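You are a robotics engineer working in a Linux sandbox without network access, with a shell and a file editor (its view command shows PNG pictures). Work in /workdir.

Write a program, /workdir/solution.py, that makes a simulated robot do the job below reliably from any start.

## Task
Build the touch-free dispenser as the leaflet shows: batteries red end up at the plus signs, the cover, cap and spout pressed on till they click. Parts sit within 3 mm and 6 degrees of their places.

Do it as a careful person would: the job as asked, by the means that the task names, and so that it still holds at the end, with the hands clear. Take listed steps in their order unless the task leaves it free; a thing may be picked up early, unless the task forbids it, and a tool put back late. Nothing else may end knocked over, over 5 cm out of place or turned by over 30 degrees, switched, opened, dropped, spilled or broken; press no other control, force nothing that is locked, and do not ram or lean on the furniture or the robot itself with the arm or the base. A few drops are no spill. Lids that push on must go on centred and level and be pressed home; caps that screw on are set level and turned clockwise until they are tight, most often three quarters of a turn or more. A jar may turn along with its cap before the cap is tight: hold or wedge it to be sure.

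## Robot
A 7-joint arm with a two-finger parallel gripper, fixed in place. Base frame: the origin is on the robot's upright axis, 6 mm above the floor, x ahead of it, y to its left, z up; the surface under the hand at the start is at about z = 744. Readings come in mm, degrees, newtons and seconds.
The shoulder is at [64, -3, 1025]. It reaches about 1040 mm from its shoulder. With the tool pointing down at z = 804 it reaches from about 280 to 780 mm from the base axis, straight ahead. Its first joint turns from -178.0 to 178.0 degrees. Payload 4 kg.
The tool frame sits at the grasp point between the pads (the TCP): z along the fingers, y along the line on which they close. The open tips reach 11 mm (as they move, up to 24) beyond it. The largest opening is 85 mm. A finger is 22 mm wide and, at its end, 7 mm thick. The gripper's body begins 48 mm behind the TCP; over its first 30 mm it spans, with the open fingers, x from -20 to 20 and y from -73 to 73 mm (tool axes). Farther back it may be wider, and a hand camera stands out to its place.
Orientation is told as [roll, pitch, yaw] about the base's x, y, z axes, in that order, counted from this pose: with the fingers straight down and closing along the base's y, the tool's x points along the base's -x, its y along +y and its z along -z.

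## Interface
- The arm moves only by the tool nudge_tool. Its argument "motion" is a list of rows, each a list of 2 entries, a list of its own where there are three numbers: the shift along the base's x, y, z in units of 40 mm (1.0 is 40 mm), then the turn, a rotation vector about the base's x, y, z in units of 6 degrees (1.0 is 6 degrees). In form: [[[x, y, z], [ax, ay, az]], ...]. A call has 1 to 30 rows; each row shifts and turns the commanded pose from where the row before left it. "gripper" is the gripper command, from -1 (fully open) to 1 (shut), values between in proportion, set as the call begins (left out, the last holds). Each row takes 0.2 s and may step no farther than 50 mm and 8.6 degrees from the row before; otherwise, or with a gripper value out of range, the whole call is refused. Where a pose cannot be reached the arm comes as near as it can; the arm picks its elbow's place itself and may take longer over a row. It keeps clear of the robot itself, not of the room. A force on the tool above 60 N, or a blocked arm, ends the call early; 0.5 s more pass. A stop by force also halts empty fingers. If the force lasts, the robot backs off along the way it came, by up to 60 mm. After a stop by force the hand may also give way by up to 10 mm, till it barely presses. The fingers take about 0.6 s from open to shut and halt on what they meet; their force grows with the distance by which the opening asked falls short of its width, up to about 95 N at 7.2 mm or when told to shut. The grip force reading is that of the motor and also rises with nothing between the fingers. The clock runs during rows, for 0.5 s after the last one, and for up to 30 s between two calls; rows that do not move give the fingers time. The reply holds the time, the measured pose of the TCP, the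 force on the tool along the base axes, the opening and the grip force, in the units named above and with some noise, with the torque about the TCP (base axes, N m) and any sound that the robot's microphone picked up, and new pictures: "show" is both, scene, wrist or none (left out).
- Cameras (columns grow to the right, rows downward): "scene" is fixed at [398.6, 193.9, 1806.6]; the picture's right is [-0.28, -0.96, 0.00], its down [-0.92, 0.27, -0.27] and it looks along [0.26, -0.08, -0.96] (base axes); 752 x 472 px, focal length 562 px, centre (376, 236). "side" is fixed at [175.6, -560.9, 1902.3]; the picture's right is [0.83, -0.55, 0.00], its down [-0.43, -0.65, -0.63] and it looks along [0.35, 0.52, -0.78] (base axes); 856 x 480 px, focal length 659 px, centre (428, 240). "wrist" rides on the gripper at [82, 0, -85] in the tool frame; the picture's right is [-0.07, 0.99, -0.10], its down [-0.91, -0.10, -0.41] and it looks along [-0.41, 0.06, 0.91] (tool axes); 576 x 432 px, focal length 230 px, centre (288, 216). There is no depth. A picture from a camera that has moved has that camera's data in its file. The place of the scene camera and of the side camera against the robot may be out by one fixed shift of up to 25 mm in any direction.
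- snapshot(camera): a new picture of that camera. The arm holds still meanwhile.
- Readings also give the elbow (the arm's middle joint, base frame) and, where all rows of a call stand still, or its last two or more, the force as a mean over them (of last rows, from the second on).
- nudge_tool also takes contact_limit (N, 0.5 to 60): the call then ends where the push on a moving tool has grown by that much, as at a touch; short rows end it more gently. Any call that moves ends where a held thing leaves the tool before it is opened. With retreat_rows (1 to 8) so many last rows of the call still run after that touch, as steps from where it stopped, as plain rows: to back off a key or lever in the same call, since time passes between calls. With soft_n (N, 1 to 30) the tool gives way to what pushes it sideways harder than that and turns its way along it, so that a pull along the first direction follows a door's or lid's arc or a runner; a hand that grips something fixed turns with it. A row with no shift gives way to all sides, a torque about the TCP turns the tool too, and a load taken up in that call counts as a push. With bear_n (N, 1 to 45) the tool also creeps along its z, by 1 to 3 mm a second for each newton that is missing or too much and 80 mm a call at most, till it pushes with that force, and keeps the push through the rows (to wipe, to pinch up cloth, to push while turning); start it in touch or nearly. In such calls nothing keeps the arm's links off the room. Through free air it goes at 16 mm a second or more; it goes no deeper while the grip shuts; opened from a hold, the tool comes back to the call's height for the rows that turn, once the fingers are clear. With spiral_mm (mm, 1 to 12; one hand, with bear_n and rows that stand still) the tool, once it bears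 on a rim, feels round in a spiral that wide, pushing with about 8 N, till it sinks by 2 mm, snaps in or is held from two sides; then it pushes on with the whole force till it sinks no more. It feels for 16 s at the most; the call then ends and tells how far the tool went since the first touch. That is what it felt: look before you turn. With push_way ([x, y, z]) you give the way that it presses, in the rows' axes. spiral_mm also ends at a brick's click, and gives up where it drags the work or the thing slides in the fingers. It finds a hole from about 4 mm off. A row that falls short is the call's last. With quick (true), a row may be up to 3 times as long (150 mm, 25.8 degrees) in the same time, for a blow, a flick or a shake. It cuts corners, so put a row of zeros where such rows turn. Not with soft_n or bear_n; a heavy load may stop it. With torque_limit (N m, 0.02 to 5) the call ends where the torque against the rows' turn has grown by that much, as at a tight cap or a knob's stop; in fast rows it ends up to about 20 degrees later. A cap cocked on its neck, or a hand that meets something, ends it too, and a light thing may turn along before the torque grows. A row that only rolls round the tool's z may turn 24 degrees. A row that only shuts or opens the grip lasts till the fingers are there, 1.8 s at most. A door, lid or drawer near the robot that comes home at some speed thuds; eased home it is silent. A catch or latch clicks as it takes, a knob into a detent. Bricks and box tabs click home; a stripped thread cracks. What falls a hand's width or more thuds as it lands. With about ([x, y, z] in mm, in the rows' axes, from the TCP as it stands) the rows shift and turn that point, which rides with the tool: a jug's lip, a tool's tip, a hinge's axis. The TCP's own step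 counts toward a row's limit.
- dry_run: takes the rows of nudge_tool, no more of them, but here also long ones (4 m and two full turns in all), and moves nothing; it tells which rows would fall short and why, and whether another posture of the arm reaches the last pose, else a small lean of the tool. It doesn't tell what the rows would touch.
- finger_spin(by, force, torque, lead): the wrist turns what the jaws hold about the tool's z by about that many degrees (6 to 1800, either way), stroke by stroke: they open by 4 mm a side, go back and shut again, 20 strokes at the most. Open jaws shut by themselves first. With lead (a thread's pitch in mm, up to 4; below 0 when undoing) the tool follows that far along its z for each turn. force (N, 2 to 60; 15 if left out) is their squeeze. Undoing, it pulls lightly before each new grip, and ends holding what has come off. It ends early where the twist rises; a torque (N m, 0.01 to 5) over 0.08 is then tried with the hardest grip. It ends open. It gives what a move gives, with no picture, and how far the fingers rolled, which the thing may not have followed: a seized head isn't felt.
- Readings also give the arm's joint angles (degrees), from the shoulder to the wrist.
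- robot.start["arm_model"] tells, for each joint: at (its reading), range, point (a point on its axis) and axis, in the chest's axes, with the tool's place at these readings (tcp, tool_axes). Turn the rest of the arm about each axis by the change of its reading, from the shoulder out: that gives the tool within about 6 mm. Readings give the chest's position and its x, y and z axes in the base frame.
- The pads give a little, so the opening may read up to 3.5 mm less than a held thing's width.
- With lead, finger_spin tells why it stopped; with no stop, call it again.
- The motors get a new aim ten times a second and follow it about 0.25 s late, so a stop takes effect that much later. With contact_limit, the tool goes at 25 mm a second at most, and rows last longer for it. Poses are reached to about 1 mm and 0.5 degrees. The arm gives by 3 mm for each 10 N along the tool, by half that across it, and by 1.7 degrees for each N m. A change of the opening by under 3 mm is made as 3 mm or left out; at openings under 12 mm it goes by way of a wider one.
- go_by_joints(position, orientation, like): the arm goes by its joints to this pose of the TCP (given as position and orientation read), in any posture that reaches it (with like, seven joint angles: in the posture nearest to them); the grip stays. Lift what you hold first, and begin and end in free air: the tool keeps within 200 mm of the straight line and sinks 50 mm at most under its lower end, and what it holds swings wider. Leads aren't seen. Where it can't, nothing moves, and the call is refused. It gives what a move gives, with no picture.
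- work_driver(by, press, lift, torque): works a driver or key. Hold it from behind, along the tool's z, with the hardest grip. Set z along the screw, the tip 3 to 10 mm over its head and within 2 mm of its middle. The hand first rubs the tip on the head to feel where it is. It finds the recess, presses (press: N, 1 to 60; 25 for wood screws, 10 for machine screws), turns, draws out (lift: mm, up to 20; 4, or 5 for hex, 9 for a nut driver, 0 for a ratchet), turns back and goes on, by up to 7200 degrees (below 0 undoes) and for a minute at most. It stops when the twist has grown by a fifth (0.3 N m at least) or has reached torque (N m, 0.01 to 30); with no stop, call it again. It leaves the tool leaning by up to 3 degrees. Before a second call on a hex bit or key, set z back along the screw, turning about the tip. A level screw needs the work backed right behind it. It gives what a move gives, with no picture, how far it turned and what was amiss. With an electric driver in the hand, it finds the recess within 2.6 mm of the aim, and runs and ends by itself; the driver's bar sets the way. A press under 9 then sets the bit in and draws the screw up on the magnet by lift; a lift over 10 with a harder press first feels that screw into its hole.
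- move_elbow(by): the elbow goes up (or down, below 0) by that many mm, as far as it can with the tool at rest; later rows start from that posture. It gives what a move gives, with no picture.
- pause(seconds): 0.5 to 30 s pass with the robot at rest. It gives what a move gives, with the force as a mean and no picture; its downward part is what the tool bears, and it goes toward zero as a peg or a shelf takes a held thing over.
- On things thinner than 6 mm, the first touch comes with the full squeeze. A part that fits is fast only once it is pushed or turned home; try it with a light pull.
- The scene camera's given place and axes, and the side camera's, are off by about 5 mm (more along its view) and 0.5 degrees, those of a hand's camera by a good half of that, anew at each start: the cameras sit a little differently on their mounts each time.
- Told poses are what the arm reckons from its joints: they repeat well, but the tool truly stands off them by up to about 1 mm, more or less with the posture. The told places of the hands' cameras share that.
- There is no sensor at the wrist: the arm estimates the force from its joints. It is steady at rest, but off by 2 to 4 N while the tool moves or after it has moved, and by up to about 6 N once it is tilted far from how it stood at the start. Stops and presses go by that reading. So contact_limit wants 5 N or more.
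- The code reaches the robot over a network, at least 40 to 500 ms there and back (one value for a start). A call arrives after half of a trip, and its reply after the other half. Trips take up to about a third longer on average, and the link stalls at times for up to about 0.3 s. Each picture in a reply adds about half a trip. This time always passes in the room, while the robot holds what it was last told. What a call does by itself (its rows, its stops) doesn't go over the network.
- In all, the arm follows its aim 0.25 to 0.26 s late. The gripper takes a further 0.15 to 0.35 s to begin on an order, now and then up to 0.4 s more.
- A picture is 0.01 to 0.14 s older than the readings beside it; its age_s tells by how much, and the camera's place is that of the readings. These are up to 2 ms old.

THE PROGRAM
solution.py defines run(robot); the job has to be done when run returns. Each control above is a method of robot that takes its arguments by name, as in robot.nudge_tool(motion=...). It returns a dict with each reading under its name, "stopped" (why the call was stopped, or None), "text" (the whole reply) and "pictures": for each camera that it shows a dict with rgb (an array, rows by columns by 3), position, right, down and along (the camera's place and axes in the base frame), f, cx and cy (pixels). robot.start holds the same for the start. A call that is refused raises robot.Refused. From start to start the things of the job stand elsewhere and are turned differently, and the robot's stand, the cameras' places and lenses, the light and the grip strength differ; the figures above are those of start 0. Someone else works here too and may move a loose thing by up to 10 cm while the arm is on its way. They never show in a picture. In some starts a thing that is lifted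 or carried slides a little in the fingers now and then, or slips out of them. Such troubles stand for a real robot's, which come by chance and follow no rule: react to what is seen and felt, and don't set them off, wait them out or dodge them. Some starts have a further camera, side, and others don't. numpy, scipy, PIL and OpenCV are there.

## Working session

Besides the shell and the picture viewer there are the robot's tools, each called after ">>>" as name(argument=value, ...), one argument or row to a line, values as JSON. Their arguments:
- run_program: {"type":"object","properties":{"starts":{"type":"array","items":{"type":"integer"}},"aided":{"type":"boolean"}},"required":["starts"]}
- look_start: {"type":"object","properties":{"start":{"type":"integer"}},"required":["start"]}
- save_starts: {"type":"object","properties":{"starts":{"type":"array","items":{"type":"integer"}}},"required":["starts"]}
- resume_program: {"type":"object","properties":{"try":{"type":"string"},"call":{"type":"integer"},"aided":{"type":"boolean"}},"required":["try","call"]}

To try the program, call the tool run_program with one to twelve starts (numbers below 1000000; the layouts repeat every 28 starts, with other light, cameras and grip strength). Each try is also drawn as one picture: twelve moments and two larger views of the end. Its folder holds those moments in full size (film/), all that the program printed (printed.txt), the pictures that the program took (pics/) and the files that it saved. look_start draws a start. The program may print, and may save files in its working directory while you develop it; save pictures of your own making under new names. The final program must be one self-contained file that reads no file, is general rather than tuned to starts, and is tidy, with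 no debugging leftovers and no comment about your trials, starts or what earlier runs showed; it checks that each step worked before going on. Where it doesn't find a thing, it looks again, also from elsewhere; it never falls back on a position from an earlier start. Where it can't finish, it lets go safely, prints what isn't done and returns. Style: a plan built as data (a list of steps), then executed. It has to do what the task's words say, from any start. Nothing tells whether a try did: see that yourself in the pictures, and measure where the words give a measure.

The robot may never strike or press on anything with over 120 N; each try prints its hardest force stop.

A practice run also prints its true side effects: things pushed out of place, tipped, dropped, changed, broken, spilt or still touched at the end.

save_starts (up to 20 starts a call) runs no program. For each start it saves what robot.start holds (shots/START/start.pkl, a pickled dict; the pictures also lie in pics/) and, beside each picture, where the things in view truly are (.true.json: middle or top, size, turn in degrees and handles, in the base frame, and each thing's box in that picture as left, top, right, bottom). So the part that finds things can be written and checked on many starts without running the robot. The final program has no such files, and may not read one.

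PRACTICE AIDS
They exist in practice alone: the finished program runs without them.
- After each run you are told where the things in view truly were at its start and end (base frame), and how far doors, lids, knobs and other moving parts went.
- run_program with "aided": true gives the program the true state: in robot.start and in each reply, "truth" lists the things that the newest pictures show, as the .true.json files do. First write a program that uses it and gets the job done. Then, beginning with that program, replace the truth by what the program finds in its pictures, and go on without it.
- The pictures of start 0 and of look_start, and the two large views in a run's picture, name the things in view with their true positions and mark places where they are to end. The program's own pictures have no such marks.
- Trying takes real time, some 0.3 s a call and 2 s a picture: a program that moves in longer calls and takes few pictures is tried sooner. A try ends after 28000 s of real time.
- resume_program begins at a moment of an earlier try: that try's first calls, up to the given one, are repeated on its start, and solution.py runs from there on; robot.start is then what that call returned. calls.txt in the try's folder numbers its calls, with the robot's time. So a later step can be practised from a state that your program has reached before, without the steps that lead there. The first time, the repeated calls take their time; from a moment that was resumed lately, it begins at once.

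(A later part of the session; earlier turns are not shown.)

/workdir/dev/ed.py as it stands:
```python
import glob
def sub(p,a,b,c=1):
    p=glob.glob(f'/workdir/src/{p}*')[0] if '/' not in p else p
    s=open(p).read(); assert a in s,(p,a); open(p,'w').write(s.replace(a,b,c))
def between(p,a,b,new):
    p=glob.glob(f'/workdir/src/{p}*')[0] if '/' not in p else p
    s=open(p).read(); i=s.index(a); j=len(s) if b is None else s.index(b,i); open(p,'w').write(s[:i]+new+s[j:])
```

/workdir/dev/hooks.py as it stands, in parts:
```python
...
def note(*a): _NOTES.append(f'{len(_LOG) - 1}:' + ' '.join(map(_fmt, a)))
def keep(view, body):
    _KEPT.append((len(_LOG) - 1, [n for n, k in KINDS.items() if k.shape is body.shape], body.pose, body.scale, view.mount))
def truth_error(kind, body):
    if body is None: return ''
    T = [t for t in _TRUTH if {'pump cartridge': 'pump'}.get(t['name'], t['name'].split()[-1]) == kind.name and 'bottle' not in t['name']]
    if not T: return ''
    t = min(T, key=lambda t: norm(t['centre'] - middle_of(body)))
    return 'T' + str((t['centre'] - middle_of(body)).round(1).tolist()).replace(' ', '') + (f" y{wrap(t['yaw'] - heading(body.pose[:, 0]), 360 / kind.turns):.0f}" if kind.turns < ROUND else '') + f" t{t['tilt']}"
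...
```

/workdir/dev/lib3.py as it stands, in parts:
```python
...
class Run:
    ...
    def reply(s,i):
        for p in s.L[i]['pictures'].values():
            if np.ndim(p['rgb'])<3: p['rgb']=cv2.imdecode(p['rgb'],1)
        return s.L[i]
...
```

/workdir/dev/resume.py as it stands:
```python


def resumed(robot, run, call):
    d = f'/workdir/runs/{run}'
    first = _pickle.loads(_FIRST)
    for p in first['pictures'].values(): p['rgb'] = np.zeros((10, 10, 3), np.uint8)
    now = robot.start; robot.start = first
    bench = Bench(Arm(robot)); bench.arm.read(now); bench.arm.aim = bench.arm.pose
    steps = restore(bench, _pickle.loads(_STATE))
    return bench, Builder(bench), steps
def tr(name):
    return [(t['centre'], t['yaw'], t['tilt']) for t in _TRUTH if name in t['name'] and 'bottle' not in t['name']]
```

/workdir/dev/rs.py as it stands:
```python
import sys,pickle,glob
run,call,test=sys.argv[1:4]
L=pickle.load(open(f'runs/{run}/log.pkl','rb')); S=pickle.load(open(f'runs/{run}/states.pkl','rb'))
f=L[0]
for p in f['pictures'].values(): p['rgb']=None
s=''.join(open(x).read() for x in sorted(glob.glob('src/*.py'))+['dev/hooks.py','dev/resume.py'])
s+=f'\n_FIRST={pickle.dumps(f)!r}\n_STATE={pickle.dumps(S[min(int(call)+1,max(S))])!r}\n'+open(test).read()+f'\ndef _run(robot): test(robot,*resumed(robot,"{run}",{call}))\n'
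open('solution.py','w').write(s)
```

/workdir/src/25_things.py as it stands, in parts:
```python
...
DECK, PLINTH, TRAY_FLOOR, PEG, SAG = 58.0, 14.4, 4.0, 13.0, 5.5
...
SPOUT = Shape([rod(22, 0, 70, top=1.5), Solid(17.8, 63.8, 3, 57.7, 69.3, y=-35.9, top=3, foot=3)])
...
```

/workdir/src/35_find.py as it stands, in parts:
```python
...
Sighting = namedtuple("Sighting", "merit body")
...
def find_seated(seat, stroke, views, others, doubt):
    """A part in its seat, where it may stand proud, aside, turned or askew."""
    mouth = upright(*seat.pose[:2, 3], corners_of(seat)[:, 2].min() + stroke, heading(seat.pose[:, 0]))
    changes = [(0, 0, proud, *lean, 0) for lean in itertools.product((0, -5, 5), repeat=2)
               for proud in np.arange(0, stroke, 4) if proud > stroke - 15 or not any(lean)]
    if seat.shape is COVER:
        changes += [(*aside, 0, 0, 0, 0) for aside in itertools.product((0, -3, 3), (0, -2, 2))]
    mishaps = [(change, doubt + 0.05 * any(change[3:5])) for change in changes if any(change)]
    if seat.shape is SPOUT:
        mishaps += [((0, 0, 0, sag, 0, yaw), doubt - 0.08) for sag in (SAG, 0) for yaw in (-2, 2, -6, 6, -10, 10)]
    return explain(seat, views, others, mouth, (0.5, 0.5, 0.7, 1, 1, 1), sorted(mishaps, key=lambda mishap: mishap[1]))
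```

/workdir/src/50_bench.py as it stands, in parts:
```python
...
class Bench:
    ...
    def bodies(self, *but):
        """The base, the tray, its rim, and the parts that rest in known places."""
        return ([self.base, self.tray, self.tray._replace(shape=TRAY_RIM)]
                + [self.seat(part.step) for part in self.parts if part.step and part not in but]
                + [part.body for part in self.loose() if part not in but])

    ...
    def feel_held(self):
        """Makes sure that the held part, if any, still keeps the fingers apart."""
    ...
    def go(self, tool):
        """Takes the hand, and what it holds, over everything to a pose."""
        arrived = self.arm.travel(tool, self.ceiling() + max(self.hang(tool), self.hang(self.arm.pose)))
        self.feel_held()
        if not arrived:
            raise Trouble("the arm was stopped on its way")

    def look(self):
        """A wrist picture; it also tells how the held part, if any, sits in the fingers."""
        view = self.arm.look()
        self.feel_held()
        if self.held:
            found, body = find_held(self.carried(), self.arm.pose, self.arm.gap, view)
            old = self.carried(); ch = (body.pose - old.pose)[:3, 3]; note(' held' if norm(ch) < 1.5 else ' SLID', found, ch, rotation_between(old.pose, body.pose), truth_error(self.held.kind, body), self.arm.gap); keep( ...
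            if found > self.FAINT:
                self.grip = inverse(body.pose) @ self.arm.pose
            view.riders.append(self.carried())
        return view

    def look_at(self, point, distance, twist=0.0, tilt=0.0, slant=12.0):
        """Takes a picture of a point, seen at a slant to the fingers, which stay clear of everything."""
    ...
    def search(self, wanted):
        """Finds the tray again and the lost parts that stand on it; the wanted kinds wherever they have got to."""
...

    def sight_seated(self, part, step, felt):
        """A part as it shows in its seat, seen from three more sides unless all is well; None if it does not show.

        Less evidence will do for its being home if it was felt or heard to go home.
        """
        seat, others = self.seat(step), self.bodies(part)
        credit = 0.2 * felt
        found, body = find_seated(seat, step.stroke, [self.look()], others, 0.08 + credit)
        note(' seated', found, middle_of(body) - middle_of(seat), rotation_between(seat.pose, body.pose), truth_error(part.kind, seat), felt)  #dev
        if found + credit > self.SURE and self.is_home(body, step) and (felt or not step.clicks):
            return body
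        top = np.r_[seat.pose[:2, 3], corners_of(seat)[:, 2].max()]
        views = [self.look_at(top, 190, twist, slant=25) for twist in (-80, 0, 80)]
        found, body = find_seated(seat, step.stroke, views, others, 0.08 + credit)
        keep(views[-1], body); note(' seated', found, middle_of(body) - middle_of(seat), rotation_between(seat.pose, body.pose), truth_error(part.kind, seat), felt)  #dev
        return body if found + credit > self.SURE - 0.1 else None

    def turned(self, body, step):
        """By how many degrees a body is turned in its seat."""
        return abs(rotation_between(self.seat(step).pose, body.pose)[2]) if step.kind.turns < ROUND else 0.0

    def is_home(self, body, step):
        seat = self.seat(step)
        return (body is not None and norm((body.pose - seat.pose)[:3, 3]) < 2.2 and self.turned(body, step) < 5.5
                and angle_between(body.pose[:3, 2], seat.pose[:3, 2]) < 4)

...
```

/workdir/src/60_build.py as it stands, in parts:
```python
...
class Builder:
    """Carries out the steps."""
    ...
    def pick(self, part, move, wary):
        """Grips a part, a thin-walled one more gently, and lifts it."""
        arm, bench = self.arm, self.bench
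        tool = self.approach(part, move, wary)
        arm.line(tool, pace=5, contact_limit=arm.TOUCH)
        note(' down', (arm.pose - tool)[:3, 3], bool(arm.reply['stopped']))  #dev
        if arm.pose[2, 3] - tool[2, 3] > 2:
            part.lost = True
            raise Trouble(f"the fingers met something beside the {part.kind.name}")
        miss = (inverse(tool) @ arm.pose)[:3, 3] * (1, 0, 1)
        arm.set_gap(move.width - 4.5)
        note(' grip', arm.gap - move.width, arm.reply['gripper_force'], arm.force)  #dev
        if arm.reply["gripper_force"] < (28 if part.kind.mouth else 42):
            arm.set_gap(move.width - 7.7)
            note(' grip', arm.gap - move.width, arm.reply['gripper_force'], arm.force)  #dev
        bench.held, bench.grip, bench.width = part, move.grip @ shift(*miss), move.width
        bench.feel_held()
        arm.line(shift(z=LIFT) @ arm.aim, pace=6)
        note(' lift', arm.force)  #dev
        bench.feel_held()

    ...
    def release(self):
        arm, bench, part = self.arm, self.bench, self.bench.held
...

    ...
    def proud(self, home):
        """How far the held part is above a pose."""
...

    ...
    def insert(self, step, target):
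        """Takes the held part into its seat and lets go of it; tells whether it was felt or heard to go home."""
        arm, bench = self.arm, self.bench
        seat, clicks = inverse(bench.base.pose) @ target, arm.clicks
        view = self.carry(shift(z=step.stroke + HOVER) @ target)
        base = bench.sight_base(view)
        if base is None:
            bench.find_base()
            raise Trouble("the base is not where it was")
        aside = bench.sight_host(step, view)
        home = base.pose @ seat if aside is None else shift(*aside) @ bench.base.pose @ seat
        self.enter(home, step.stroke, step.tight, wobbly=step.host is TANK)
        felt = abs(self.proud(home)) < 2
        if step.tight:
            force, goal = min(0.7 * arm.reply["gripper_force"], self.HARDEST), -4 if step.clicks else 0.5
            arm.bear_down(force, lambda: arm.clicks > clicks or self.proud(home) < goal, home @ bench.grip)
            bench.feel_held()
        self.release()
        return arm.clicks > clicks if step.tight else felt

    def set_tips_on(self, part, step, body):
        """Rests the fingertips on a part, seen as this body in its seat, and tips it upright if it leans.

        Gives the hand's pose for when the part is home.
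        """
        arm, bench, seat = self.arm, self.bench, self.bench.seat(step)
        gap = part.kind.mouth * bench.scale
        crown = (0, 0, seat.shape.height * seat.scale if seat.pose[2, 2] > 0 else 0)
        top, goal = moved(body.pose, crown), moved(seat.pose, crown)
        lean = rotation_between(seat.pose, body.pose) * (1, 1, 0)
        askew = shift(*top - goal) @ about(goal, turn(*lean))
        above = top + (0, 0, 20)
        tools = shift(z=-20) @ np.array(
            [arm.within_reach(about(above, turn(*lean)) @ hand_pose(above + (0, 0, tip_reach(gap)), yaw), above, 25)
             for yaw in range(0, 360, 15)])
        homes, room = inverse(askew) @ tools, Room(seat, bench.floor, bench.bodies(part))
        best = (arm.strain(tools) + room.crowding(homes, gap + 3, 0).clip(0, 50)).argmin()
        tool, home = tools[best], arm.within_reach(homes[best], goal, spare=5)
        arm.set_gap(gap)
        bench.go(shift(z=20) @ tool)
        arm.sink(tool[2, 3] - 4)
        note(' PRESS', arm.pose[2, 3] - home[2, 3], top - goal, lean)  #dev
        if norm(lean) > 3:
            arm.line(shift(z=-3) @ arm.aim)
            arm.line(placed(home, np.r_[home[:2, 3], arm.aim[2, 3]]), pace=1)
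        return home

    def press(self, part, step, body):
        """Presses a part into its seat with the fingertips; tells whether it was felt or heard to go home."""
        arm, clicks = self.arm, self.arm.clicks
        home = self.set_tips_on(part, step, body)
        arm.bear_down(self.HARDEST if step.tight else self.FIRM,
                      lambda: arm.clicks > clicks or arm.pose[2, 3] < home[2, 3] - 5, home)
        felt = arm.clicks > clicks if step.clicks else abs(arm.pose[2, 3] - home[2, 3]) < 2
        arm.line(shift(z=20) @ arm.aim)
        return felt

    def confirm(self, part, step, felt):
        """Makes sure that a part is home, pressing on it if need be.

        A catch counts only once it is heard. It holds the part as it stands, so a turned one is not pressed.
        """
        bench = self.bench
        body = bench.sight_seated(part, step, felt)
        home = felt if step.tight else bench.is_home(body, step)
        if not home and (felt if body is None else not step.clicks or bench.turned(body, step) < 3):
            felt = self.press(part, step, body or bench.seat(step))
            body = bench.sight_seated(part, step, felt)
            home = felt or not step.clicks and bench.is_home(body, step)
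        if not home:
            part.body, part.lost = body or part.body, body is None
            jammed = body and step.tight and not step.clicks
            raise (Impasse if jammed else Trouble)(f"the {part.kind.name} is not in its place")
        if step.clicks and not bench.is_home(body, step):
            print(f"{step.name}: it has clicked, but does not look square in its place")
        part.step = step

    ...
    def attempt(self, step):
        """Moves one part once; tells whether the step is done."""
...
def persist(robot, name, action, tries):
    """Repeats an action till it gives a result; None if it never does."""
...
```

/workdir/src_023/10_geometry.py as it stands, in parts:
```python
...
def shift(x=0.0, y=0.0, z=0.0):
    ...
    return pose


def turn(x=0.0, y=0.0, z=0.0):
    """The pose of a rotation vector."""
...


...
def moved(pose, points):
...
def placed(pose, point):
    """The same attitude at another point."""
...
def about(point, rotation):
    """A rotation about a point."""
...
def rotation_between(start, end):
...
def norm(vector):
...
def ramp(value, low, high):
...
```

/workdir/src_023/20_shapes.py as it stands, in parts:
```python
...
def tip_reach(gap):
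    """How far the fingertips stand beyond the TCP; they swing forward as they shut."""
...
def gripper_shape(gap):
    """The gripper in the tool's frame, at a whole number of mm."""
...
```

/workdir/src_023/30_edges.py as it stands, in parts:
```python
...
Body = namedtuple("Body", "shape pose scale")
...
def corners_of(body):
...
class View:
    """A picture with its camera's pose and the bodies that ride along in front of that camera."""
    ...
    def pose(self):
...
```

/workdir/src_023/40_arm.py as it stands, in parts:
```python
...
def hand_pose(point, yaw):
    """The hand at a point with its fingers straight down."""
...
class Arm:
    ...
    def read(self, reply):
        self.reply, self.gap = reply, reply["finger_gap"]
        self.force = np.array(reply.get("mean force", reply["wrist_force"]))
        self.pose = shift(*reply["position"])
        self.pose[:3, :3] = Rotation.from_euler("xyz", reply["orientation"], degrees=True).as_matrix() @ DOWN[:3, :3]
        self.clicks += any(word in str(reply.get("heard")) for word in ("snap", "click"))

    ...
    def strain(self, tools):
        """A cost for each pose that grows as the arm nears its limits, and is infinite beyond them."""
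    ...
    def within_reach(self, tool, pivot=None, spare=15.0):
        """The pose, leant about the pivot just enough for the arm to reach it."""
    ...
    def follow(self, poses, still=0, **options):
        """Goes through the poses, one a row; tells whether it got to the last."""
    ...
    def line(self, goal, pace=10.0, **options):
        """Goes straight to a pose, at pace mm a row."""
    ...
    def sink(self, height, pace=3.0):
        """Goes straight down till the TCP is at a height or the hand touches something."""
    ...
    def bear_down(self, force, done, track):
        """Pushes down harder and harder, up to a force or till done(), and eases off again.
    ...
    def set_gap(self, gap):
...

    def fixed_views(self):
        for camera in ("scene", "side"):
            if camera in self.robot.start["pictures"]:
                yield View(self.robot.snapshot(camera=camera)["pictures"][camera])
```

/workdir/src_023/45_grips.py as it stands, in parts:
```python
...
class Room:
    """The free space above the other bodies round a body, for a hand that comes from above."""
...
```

>>> resume_program(
  try="023_start12",
  call=278,
  aided=true,
)

```text
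start 12: the program ran to its end; ended at 743 s after 85 calls; force stops 0; side effects: none; picture: runs/025_start12/film.png
truly, at the start (base frame, mm): dispenser base middle [639.0, 129.0, 789.0], turned -95.0 degrees; battery middle [508.0, 419.0, 789.0], turned 23.0 degrees; battery middle [513.0, 384.0, 789.0], turned 68.0 degrees; battery middle [519.0, 348.0, 789.0], turned 103.0 degrees; battery middle [524.0, 312.0, 789.0], turned 81.0 degrees; drip grille middle [674.0, 345.0, 771.0], turned 156.0 degrees; pump cartridge middle [585.0, 326.0, 801.0], turned 71.0 degrees; soap tank middle [674.0, 440.0, 815.0], turned -164.0 degrees; tank strainer middle [537.0, 244.0, 783.0], turned -175.0 degrees; battery cover middle [588.0, 409.0, 770.0], turned 158.0 degrees; tank cap middle [596.0, 271.0, 776.0], turned 118.0 degrees; dispenser spout middle [690.0, 275.0, 798.0], turned -81.0 degrees; jar lid middle [594.0, -114.0, 787.0], turned 31.0 degrees; bottle cap middle [611.0, -228.0, 839.0], turned -95.0 degrees; travel jar middle [594.0, -114.0, 774.0], turned 31.0 degrees; medium travel bottle middle [611.0, -228.0, 801.0], turned -95.0 degrees
truly, at the end (base frame, mm): dispenser base middle [639.0, 129.0, 789.0], turned -95.0 degrees; battery middle [732.0, 131.0, 804.0], turned 136.0 degrees; battery middle [729.0, 93.0, 804.0], turned 161.0 degrees; battery middle [734.0, 149.0, 804.0], turned 129.0 degrees; battery middle [731.0, 112.0, 804.0], turned -133.0 degrees; drip grille middle [565.0, 134.0, 773.0], turned -95.0 degrees; pump cartridge middle [626.0, 130.0, 820.0], turned -95.0 degrees; soap tank middle [681.0, 125.0, 847.0], turned -96.0 degrees; tank strainer middle [681.0, 126.0, 888.0], turned -29.0 degrees; battery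 cover middle [732.0, 121.0, 827.0], turned -95.0 degrees; tank cap middle [681.0, 125.0, 899.0], turned -112.0 degrees; dispenser spout middle [596.0, 124.0, 881.0], turned -81.0 degrees; dosing cup middle [773.0, -11.0, 782.0], turned -74.0 degrees; jar lid middle [594.0, -114.0, 787.0], turned 31.0 degrees; dispenser parts tray middle [610.0, 349.0, 772.0], turned -81.0 degrees; travel jar middle [594.0, -114.0, 774.0], turned 31.0 degrees
truly, parts that move: white spray button slides from 0 (shut) to 5 (open) mm: -0 at the start, -0 to -0 on the way, -0 at the end; blue spray button slides from 0 (shut) to 5 (open) mm: -0 at the start, -0 to -0 on the way, -0 at the end
-3.4 -3/6 -3/0 F11 -3/0
-1.3 -1/6 -1/0 F10 -1/1
0.5 1/6 1/0 F9 1/0
1.9 2/6 9/0 F3 15/1
t))
         ~~~~^^^^^^^^^^^^^
  File "solution.py", line 1725, in _run
    def _run(robot): test(robot,*resumed(robot,"023_start12",278))
                     ~~~~^^^^^^^^^^^^^^^^^^^^^^^^^^^^^^^^^^^^^^^^^
  File "solution.py", line 1720, in test
    body=bench.sight_seated(part,step,False); o=['%.1f'%rotation_between(seat.pose,body.pose)[2],y()]
                                                                                   ^^^^^^^^^
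AttributeError: 'NoneType' object has no attribute 'pose'
```

```bash
cd /workdir && export OMP_NUM_THREADS=1 PYTHONPATH=$PYTHONPATH:dev && grep -E "PRESS|seated" runs/025_start12/notes.txt | cut -c1-130; python - <<'E'
import pickle,re
L=pickle.load(open('runs/025_start12/log.pkl','rb'))
P=[int(l.split(':')[0]) for l in open('runs/025_start12/notes.txt') if 'PRESS' in l]
for p in P[2:]:
    for i in range(p-1,p+9): r=L[i]; print(i,r['position'],r['orientation'],r['wrist_force'],bool(r['stopped']),len(r['call'][1]['motion']),[(t['centre'],t['yaw'],t['tilt']) for t in r.get('truth',[]) if 'spout' in t['name']])
    print()
E
```

```text
1: seated 0.92 [-2.60 1.92 -1.90] [-0.11 -5.46 -3.41] T[-2.8,2.1,-0.7] y-3 t6 False
7: seated 0.82 [-2.20 2.09 -2.29] [-0.47 -5.66 -3.43] T[-2.8,2.1,-0.7] y-3 t6 False
12: PRESS 1.01 [-6.22 0.72 0.52] [-0.47 -5.66 -0.00]
21: seated 0.86 [-2.71 1.23 -1.95] [-0.09 -5.64 -1.29] T[-2.8,1.1,-0.7] y-1 t6 False
27: seated 0.82 [-2.39 0.95 -2.78] [-0.38 -5.98 -1.27] T[-2.8,1.1,-0.7] y-1 t6 False
31: PRESS 1.31 [-6.51 0.58 0.18] [-0.38 -5.98 -0.00]
40: seated 0.89 [-2.82 0.30 -1.93] [-0.40 -5.68 0.45] T[-2.8,0.1,-0.7] y1 t6 False
46: seated 0.84 [-2.50 0.17 -2.33] [-0.93 -5.83 0.45] T[-2.8,0.1,-0.7] y1 t6 False
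50: PRESS 0.81 [-6.44 1.02 0.58] [-0.93 -5.83 0.00]
59: seated 0.90 [-2.78 -0.34 -1.93] [-0.41 -5.66 1.86] T[-2.8,0.1,-0.7] y2 t6 False
65: seated 0.86 [-2.60 -0.61 -2.24] [-0.66 -5.70 1.85] T[-2.8,0.1,-0.7] y2 t6 False
69: PRESS 1.11 [-6.40 0.75 0.60] [-0.66 -5.70 0.00]
79: seated 0.51 [-2.64 -3.72 -2.55] [0.59 -5.41 6.69] T[-1.8,-7.9,-0.7] y14 t6 False
85: seated 0.51 [0.29 -6.04 1.62] [0.22 -0.56 11.15] T[-1.8,-7.9,-0.7] y14 t6 False
    body=bench.sight_seated(part,step,False); o=['%.1f'%rotation_between(seat.pose,body.pose)[2],y()]
49 [619.8, 130.7, 963.8] [-4.4, 3.7, 119.9] [0.5, 0.1, 0.3] False 2 [([595.0, 132.0, 881.0], -94.0, 6)]
50 [620.2, 131.5, 944.0] [-4.7, 3.7, 119.9] [0.3, 0.4, 7.0] False 9 [([595.0, 133.0, 881.0], -95.0, 5)]
51 [620.4, 131.7, 943.7] [-4.8, 3.7, 119.9] [-0.1, 0.3, 9.9] False 1 [([596.0, 133.0, 881.0], -94.0, 5)]
52 [629.1, 130.5, 943.9] [-0.6, 0.3, 120.3] [-1.6, -1.1, 9.2] False 10 [([599.0, 132.0, 883.0], -94.0, 0)]
53 [629.1, 130.5, 943.9] [-0.6, 0.3, 120.3] [-1.5, -1.1, 9.3] False 1 [([599.0, 132.0, 883.0], -94.0, 0)]
54 [629.2, 130.4, 943.8] [-0.3, 0.3, 119.9] [-1.4, -0.3, 14.1] False 2 [([599.0, 132.0, 883.0], -94.0, 0)]
55 [629.2, 129.6, 943.8] [-0.3, -0.1, 120.0] [-1.0, -0.4, 18.5] False 2 [([599.0, 132.0, 883.0], -94.0, 0)]
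56 [629.1, 129.8, 944.1] [-0.3, -0.1, 120.1] [0.1, -1.1, 1.0] False 3 [([599.0, 132.0, 883.0], -94.0, 0)]
57 [629.1, 129.7, 944.1] [-0.3, -0.1, 120.1] [0.0, -1.0, 0.7] False 1 [([599.0, 132.0, 883.0], -94.0, 0)]
58 [628.7, 129.9, 964.2] [-0.3, 0.0, 120.1] [0.3, -0.3, 0.6] False 3 [([595.0, 132.0, 881.0], -93.0, 6)]

68 [618.7, 131.0, 963.4] [-4.9, 3.5, 120.0] [0.3, -0.7, -0.4] False 2 [([595.0, 132.0, 881.0], -93.0, 6)]
69 [619.7, 132.0, 944.3] [-5.2, 3.5, 120.1] [1.0, -0.5, 0.7] True 8 [([595.0, 132.0, 881.0], -93.0, 5)]
70 [619.6, 131.2, 944.5] [-4.9, 3.4, 120.1] [0.7, 0.2, 4.3] False 1 [([595.0, 131.0, 881.0], -91.0, 6)]
71 [627.5, 129.3, 944.2] [-0.1, 0.0, 120.0] [0.3, 0.8, 3.5] False 9 [([598.0, 127.0, 883.0], -87.0, 1)]
72 [627.4, 129.3, 944.2] [-0.1, -0.1, 120.0] [0.3, 1.0, 3.4] False 1 [([598.0, 127.0, 883.0], -86.0, 0)]
73 [627.9, 129.3, 944.0] [0.0, -0.3, 120.1] [-0.3, 1.7, 8.5] False 2 [([598.0, 127.0, 883.0], -85.0, 0)]
74 [628.4, 129.5, 943.9] [-0.1, -0.3, 120.1] [-1.0, 1.6, 12.5] False 2 [([599.0, 127.0, 884.0], -85.0, 1)]
75 [628.4, 129.5, 943.9] [-0.3, -0.2, 120.1] [-1.0, 1.1, 16.9] False 2 [([599.0, 127.0, 884.0], -85.0, 1)]
76 [627.7, 128.3, 944.2] [0.1, -0.3, 120.1] [0.9, 0.3, 0.9] False 3 [([598.0, 125.0, 883.0], -82.0, 1)]
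77 [627.8, 128.8, 944.2] [0.1, -0.2, 120.1] [0.8, 0.3, 0.8] False 1 [([598.0, 125.0, 883.0], -80.0, 1)]
```

```bash
cd /workdir && export OMP_NUM_THREADS=1 PYTHONPATH=$PYTHONPATH:dev && python - <<'E'
from ed import *
between('60','    def set_tips_on(self','    def confirm(self','''    def set_tips_on(self, part, step, body):
        """Rests the fingertips on a part, seen as this body in its seat, and tips it upright if it leans.

        The camera keeps the part's front in sight. Gives the hand's pose for when the part is home.
        """
        arm, bench, seat = self.arm, self.bench, self.bench.seat(step)
        gap = part.kind.mouth * bench.scale
        crown = (0, 0, seat.shape.height * seat.scale if seat.pose[2, 2] > 0 else 0)
        top, goal = moved(body.pose, crown), moved(seat.pose, crown)
        lean = rotation_between(seat.pose, body.pose) * (1, 1, 0)
        lean, above = lean * (norm(lean) > 3), top + (0, 0, 20)
        tools = [about(above, turn(*lean)) @ hand_pose(above + (0, 0, tip_reach(gap)), yaw) for yaw in range(0, 360, 15)]
        tools = shift(z=-20) @ np.array([arm.within_reach(tool, above) for tool in tools])
        homes = about(goal, turn(*-lean)) @ shift(*goal - top) @ tools
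        crowding = Room(seat, bench.floor, bench.bodies(part)).crowding(homes, gap + 3, 0)
        best = (arm.strain(tools) + crowding.clip(0, 50) + ramp(tools[:, :3, 0] @ seat.pose[:3, 1], 0, 0.5)).argmin()
        tool, home = tools[best], arm.within_reach(homes[best], goal, spare=5)
        arm.set_gap(gap)
        bench.go(shift(z=20) @ tool)
        if lean.any():
            arm.line(shift(z=-5) @ tool, pace=3)
            arm.line(placed(home, np.r_[home[:2, 3], arm.aim[2, 3]]), pace=1)
        else:
            arm.sink(tool[2, 3] - 4)
        note(' PRESS', arm.pose[2, 3] - home[2, 3], top - goal, lean)  #dev
        return home

    def press(self, part, step, body):
        """Presses a part into its seat with the fingertips; tells whether it was felt or heard to go home.

        The spout may swivel under them, so it is watched.
        """
        def done():
            if arm.clicks > clicks or arm.pose[2, 3] < home[2, 3] - 5:
                return True
            return body.shape is SPOUT and bench.turned(bench.in_seat(part, step, [arm.picture()]).body, step) > 4

        arm, bench, clicks = self.arm, self.bench, self.arm.clicks
        home = self.set_tips_on(part, step, body)
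        arm.bear_down(self.HARDEST if step.tight else self.FIRM, done, home)
        level = abs(arm.pose[2, 3] - home[2, 3]) < 2
        arm.line(shift(z=20) @ arm.aim)
        return arm.clicks > clicks if step.clicks else level

''')
between('60','''            force, goal = min(0.7''','''            bench.feel_held()
        self.release()''','''            force, goal = (self.HARDEST, -4) if step.clicks else (min(0.7 * arm.squeeze, self.FIRM), 0.5)
            arm.bear_down(force, lambda: arm.clicks > clicks or self.proud(home) < goal, home @ bench.grip)
''')
sub('60','if arm.reply["gripper_force"] < (28','if arm.squeeze < (28')
sub('40','self.reply, self.gap = reply, reply["finger_gap"]','self.reply, self.gap, self.squeeze = reply, reply["finger_gap"], reply["gripper_force"]')
between('40','    def look(self)','    def fixed_views','''    def picture(self):
        """A wrist picture, taken once the hand has come to rest."""
        self.follow([], still=1, show="wrist")
        return View(self.reply["pictures"]["wrist"], self.mount, [Body(gripper_shape(round(self.gap)), self.pose, 1.0)])

    def look(self):
        """A picture in free air; later moves are reckoned from where the hand then truly stands."""
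        view = self.picture()
        self.aim = self.pose
        return view

''')
between('50','    def sight_seated','    def turned','''    def in_seat(self, part, step, views, felt=False):
        """A sighting of a part in its seat. Less evidence will do for its being home if it was felt to go home."""
        found, body = find_seated(self.seat(step), step.stroke, views, self.bodies(part), 0.08 + 0.2 * felt)
        seat = self.seat(step); keep(views[-1], body); note(' seated', found, (body.pose - seat.pose)[:3, 3], rotation_between(seat.pose, body.pose), truth_error(part.kind, seat), felt)  #dev
        return Sighting(found + 0.2 * felt, body)

    def sight_seated(self, part, step, felt):
        """A part as it shows in its seat, seen from three more sides unless all is well; None if it does not show."""
        found, body = self.in_seat(part, step, [self.look()], felt)
        if found > self.SURE and self.is_home(body, step):
            return body
        seat = self.seat(step)
        top = np.r_[seat.pose[:2, 3], corners_of(seat)[:, 2].max()]
        views = [self.look_at(top, 190, twist, slant=25) for twist in (-80, 0, 80)]
        found, body = self.in_seat(part, step, views, felt)
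        return body if found > self.SURE - 0.1 else None

''')
sub('35','for sag in (SAG, 0) for yaw in (-2, 2, -6, 6, -10, 10)]','for sag in (SAG, 0)\n                    for yaw in sorted(range(-22, 23, 4), key=abs)]')
E
cat > dev/t2.py <<'E'
def test(robot,bench,builder,steps):
    arm=bench.arm; step=steps['spout']; part=[p for p in bench.parts if p.kind is step.kind][0]; seat=bench.seat(step)
    Builder.HARDEST=19
    try: builder.confirm(part,step,False)
    except Trouble as t: print(t)
    persist(robot,'s',lambda:builder.attempt(step),5)
    Builder.HARDEST=52
    print(persist(robot,'s',lambda:builder.attempt(step),5))
E
python dev/rs.py 023_start12 278 dev/t2.py
```

```text
(no output)
```

>>> resume_program(
  try="023_start12",
  call=278,
  aided=true,
)

```text
start 12: the program ran to its end; ended at 1602 s after 379 calls; force stops 0; side effects: none; picture: runs/026_start12/film.png
truly, at the start (base frame, mm): dispenser base middle [639.0, 129.0, 789.0], turned -95.0 degrees; battery middle [508.0, 419.0, 789.0], turned 23.0 degrees; battery middle [513.0, 384.0, 789.0], turned 68.0 degrees; battery middle [519.0, 348.0, 789.0], turned 103.0 degrees; battery middle [524.0, 312.0, 789.0], turned 81.0 degrees; drip grille middle [674.0, 345.0, 771.0], turned 156.0 degrees; pump cartridge middle [585.0, 326.0, 801.0], turned 71.0 degrees; soap tank middle [674.0, 440.0, 815.0], turned -164.0 degrees; tank strainer middle [537.0, 244.0, 783.0], turned -175.0 degrees; battery cover middle [588.0, 409.0, 770.0], turned 158.0 degrees; tank cap middle [596.0, 271.0, 776.0], turned 118.0 degrees; dispenser spout middle [690.0, 275.0, 798.0], turned -81.0 degrees; jar lid middle [594.0, -114.0, 787.0], turned 31.0 degrees; bottle cap middle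 [611.0, -228.0, 839.0], turned -95.0 degrees; travel jar middle [594.0, -114.0, 774.0], turned 31.0 degrees; medium travel bottle middle [611.0, -228.0, 801.0], turned -95.0 degrees
truly, at the end (base frame, mm): dispenser base middle [639.0, 129.0, 789.0], turned -95.0 degrees; drip grille middle [565.0, 134.0, 773.0], turned -95.0 degrees; pump cartridge middle [626.0, 130.0, 820.0], turned -95.0 degrees; soap tank middle [681.0, 125.0, 847.0], turned -96.0 degrees; battery cover middle [732.0, 121.0, 827.0], turned -95.0 degrees; tank cap middle [681.0, 125.0, 899.0], turned -112.0 degrees; dispenser spout middle [332.0, 176.0, 795.0], turned 100.0 degrees; dispenser parts tray middle [610.0, 349.0, 772.0], turned -81.0 degrees; white spray button middle [709.0, 541.0, 867.0], slid to -0.0 (shut 0.0, open 5.0); spray hood middle [709.0, 541.0, 864.0], turned 8.0 degrees; blue spray button middle [782.0, 516.0, 882.0], slid to -0.0 (shut 0.0, open 5.0); spray top middle [709.0, 541.0, 811.0], turned 8.0 degrees; spray top middle [782.0, 516.0, 818.0], turned 45.0 degrees; slim spray bottle middle [709.0, 541.0, 803.0], turned 8.0 degrees; tall spray bottle middle [782.0, 516.0, 811.0], turned 45.0 degrees; pump swivel middle [863.0, 525.0, 900.0], turned to 0.0 degrees (shut 0.0, open 360.0)
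truly, parts that move: blue spray button slides from 0 (shut) to 5 (open) mm: -0 at the start, -0 to -0 on the way, -0 at the end; white spray button slides from 0 (shut) to 5 (open) mm: -0 at the start, -0 to -0 on the way, -0 at the end; pump swivel turns from 0 (shut) to 360 (open) degrees: 0 at the start, 0 to 0 on the way, 0 at the end; soap pump slides from 0 (shut) to 11 (open) mm: -0 at the start, -0 to -0 on the way, -0 at the end
the spout is not in its place
s: the spout is not in its place
s: the spout is not in its place
s: the spout is not in its place
s: the spout is not in its place
s: the spout is not in its place
s: the spout is not in the fingers
s: the spout is not in the fingers
s: no spout is to be found
s: the spout is not where it was
s: no spout is to be found
None
```

```bash
cd /workdir && cat > dev/sy.py <<'E'
import sys,re
for l in open(f'runs/{sys.argv[1]}/notes.txt'):
    v=re.findall(r'-?\d+\.\d+',l)
    if ':==' in l: print('\n'+l.strip()[:48],end=' ')
    elif ' seated' in l: print('S%s:%.0f(%s)'%(v[0][1:],float(v[6]),''.join(re.findall(r' (y\S+) (t\d+)',l)[0])),end=' ')
    elif ' push' in l: print('%.0f'%float(v[5]),end=' ')
    elif ': held' in l or 'SLID' in l: print('H'+v[0],l[l.index('T['):].rsplit(' ',1)[0],end=' ')
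    elif re.search('PRESS|SPIRAL|snap|TROUBLE| in ',l): print(l.split(':')[1].strip()[:14],end=' ')
E
python dev/sy.py 026_start12
```

```text
S.93:-3(y-3t6) S.85:-3(y-3t6) 
7:== spout spout 0.35 True lean 5.68 w 23.48 t 5 H0.79 T[0.3,0.8,1.3] y0 t0 in 0.48 of 13. 5 10 13 18 22 S.92:-1(y-0t6) S.85:-1(y-0t6) PRESS 0.81 [-6 S.81:-0(y-0t0) 12 S.80:-0(y-0t0) 16 S.81:-0(y-0t0) 20 S.80:-1(y-0t0) S.85:-0(y-1t6) S.82:-1(y-1t6) TROUBLE the sp 
57:== spout spout 0.36 True lean 5.83 w 23.48 t  H0.82 T[0.1,0.2,0.8] y-0 t1 in 0.29 of 13. 6 10 14 17 22 S.91:0(y-0t6) S.88:0(y-0t6) PRESS 0.81 [-6 S.82:0(y1t0) 12 S.82:1(y1t0) 16 S.81:0(y1t0) 20 S.79:-0(y1t0) S.86:2(y2t6) S.86:2(y2t6) TROUBLE the sp 
111:== spout spout 0.36 True lean 5.93 w 23.48 t H0.68 T[0.0,0.1,-0.0] y0 t2 in 0.41 of 13. 10 14 18 22 S.89:1(y1t6) S.89:1(y1t6) PRESS 0.71 [-6 S.83:1(y1t0) 13 S.84:0(y1t0) 18 S.85:1(y1t0) 21 S.83:1(y1t0) S.81:2(y1t6) S.84:1(y1t6) TROUBLE the sp 
164:== spout spout 0.36 True lean 6.00 w 23.48 t H0.79 T[0.5,0.5,1.5] y-0 t0 in 0.41 of 13. 6 9 14 18 22 S.92:0(y-0t6) S.85:0(y-0t6) PRESS 0.81 [-6 S.77:-0(y-0t0) 13 S.83:-0(y-0t0) 17 S.84:-0(y-0t0) 21 S.81:-0(y-0t0) S.85:2(y1t6) S.88:1(y1t6) TROUBLE the sp 
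218:== spout spout 0.36 True lean 5.88 w 23.48 t H0.83 T[0.4,0.6,0.6] y-0 t1 in 0.43 of 13. 8 13 16 20 S.91:0(y-0t6) S.86:0(y-0t6) PRESS 0.61 [-6 S.80:1(y-0t0) 12 S.79:1(y-0t0) 17 S.79:-0(y-0t0) 20 S.78:-1(y-0t0) S.79:2(y2t6) S.79:1(y2t6) TROUBLE the sp 
271:== spout spout 0.36 True lean 5.94 w 23.48 t TROUBLE the sp 
296:== spout spout 9.83 False lean 31.42 w 23.48 TROUBLE the sp TROUBLE no spo 
350:== spout spout 8.78 False lean 41.17 w 23.48 TROUBLE the sp TROUBLE no spo 
```

```bash
cd /workdir && ls && ls runs | tail -20 && wc -l src/*.py && cat mk.sh && ls runs/026_start12 && cat runs/026_start12/printed.txt | tail -40
```

```text
dev
mk.sh
pics
runs
shots
solution.py
src
src_023
src_old1
src_old2
start0
v
018_start7
019_start5
020_start5
021_start5
022_start5
023_start10
023_start12
023_start14
023_start17
023_start18
023_start19
023_start20
023_start22
023_start3
023_start4
023_start6
023_start9
024_start12
025_start12
026_start12
  199 src/10_geometry.py
   31 src/20_shapes.py
   90 src/25_things.py
  170 src/30_edges.py
  163 src/35_find.py
  199 src/40_arm.py
  126 src/45_grips.py
  315 src/50_bench.py
  362 src/60_build.py
 1655 total
#!/bin/sh
cd /workdir
if [ "$1" = final ]; then cat src/*.py | grep -v '#dev$' > solution.py; else cat src/*.py dev/hooks.py $1 > solution.py; fi
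python -c "import ast;ast.parse(open('solution.py').read())"; wc -l solution.py
calls.txt
film
film.png
kept.pkl
log.pkl
notes.txt
pics
printed.txt
solution.py
states.pkl
the spout is not in its place
s: the spout is not in its place
s: the spout is not in its place
s: the spout is not in its place
s: the spout is not in its place
s: the spout is not in its place
s: the spout is not in the fingers
s: the spout is not in the fingers
s: no spout is to be found
s: the spout is not where it was
s: no spout is to be found
None
```

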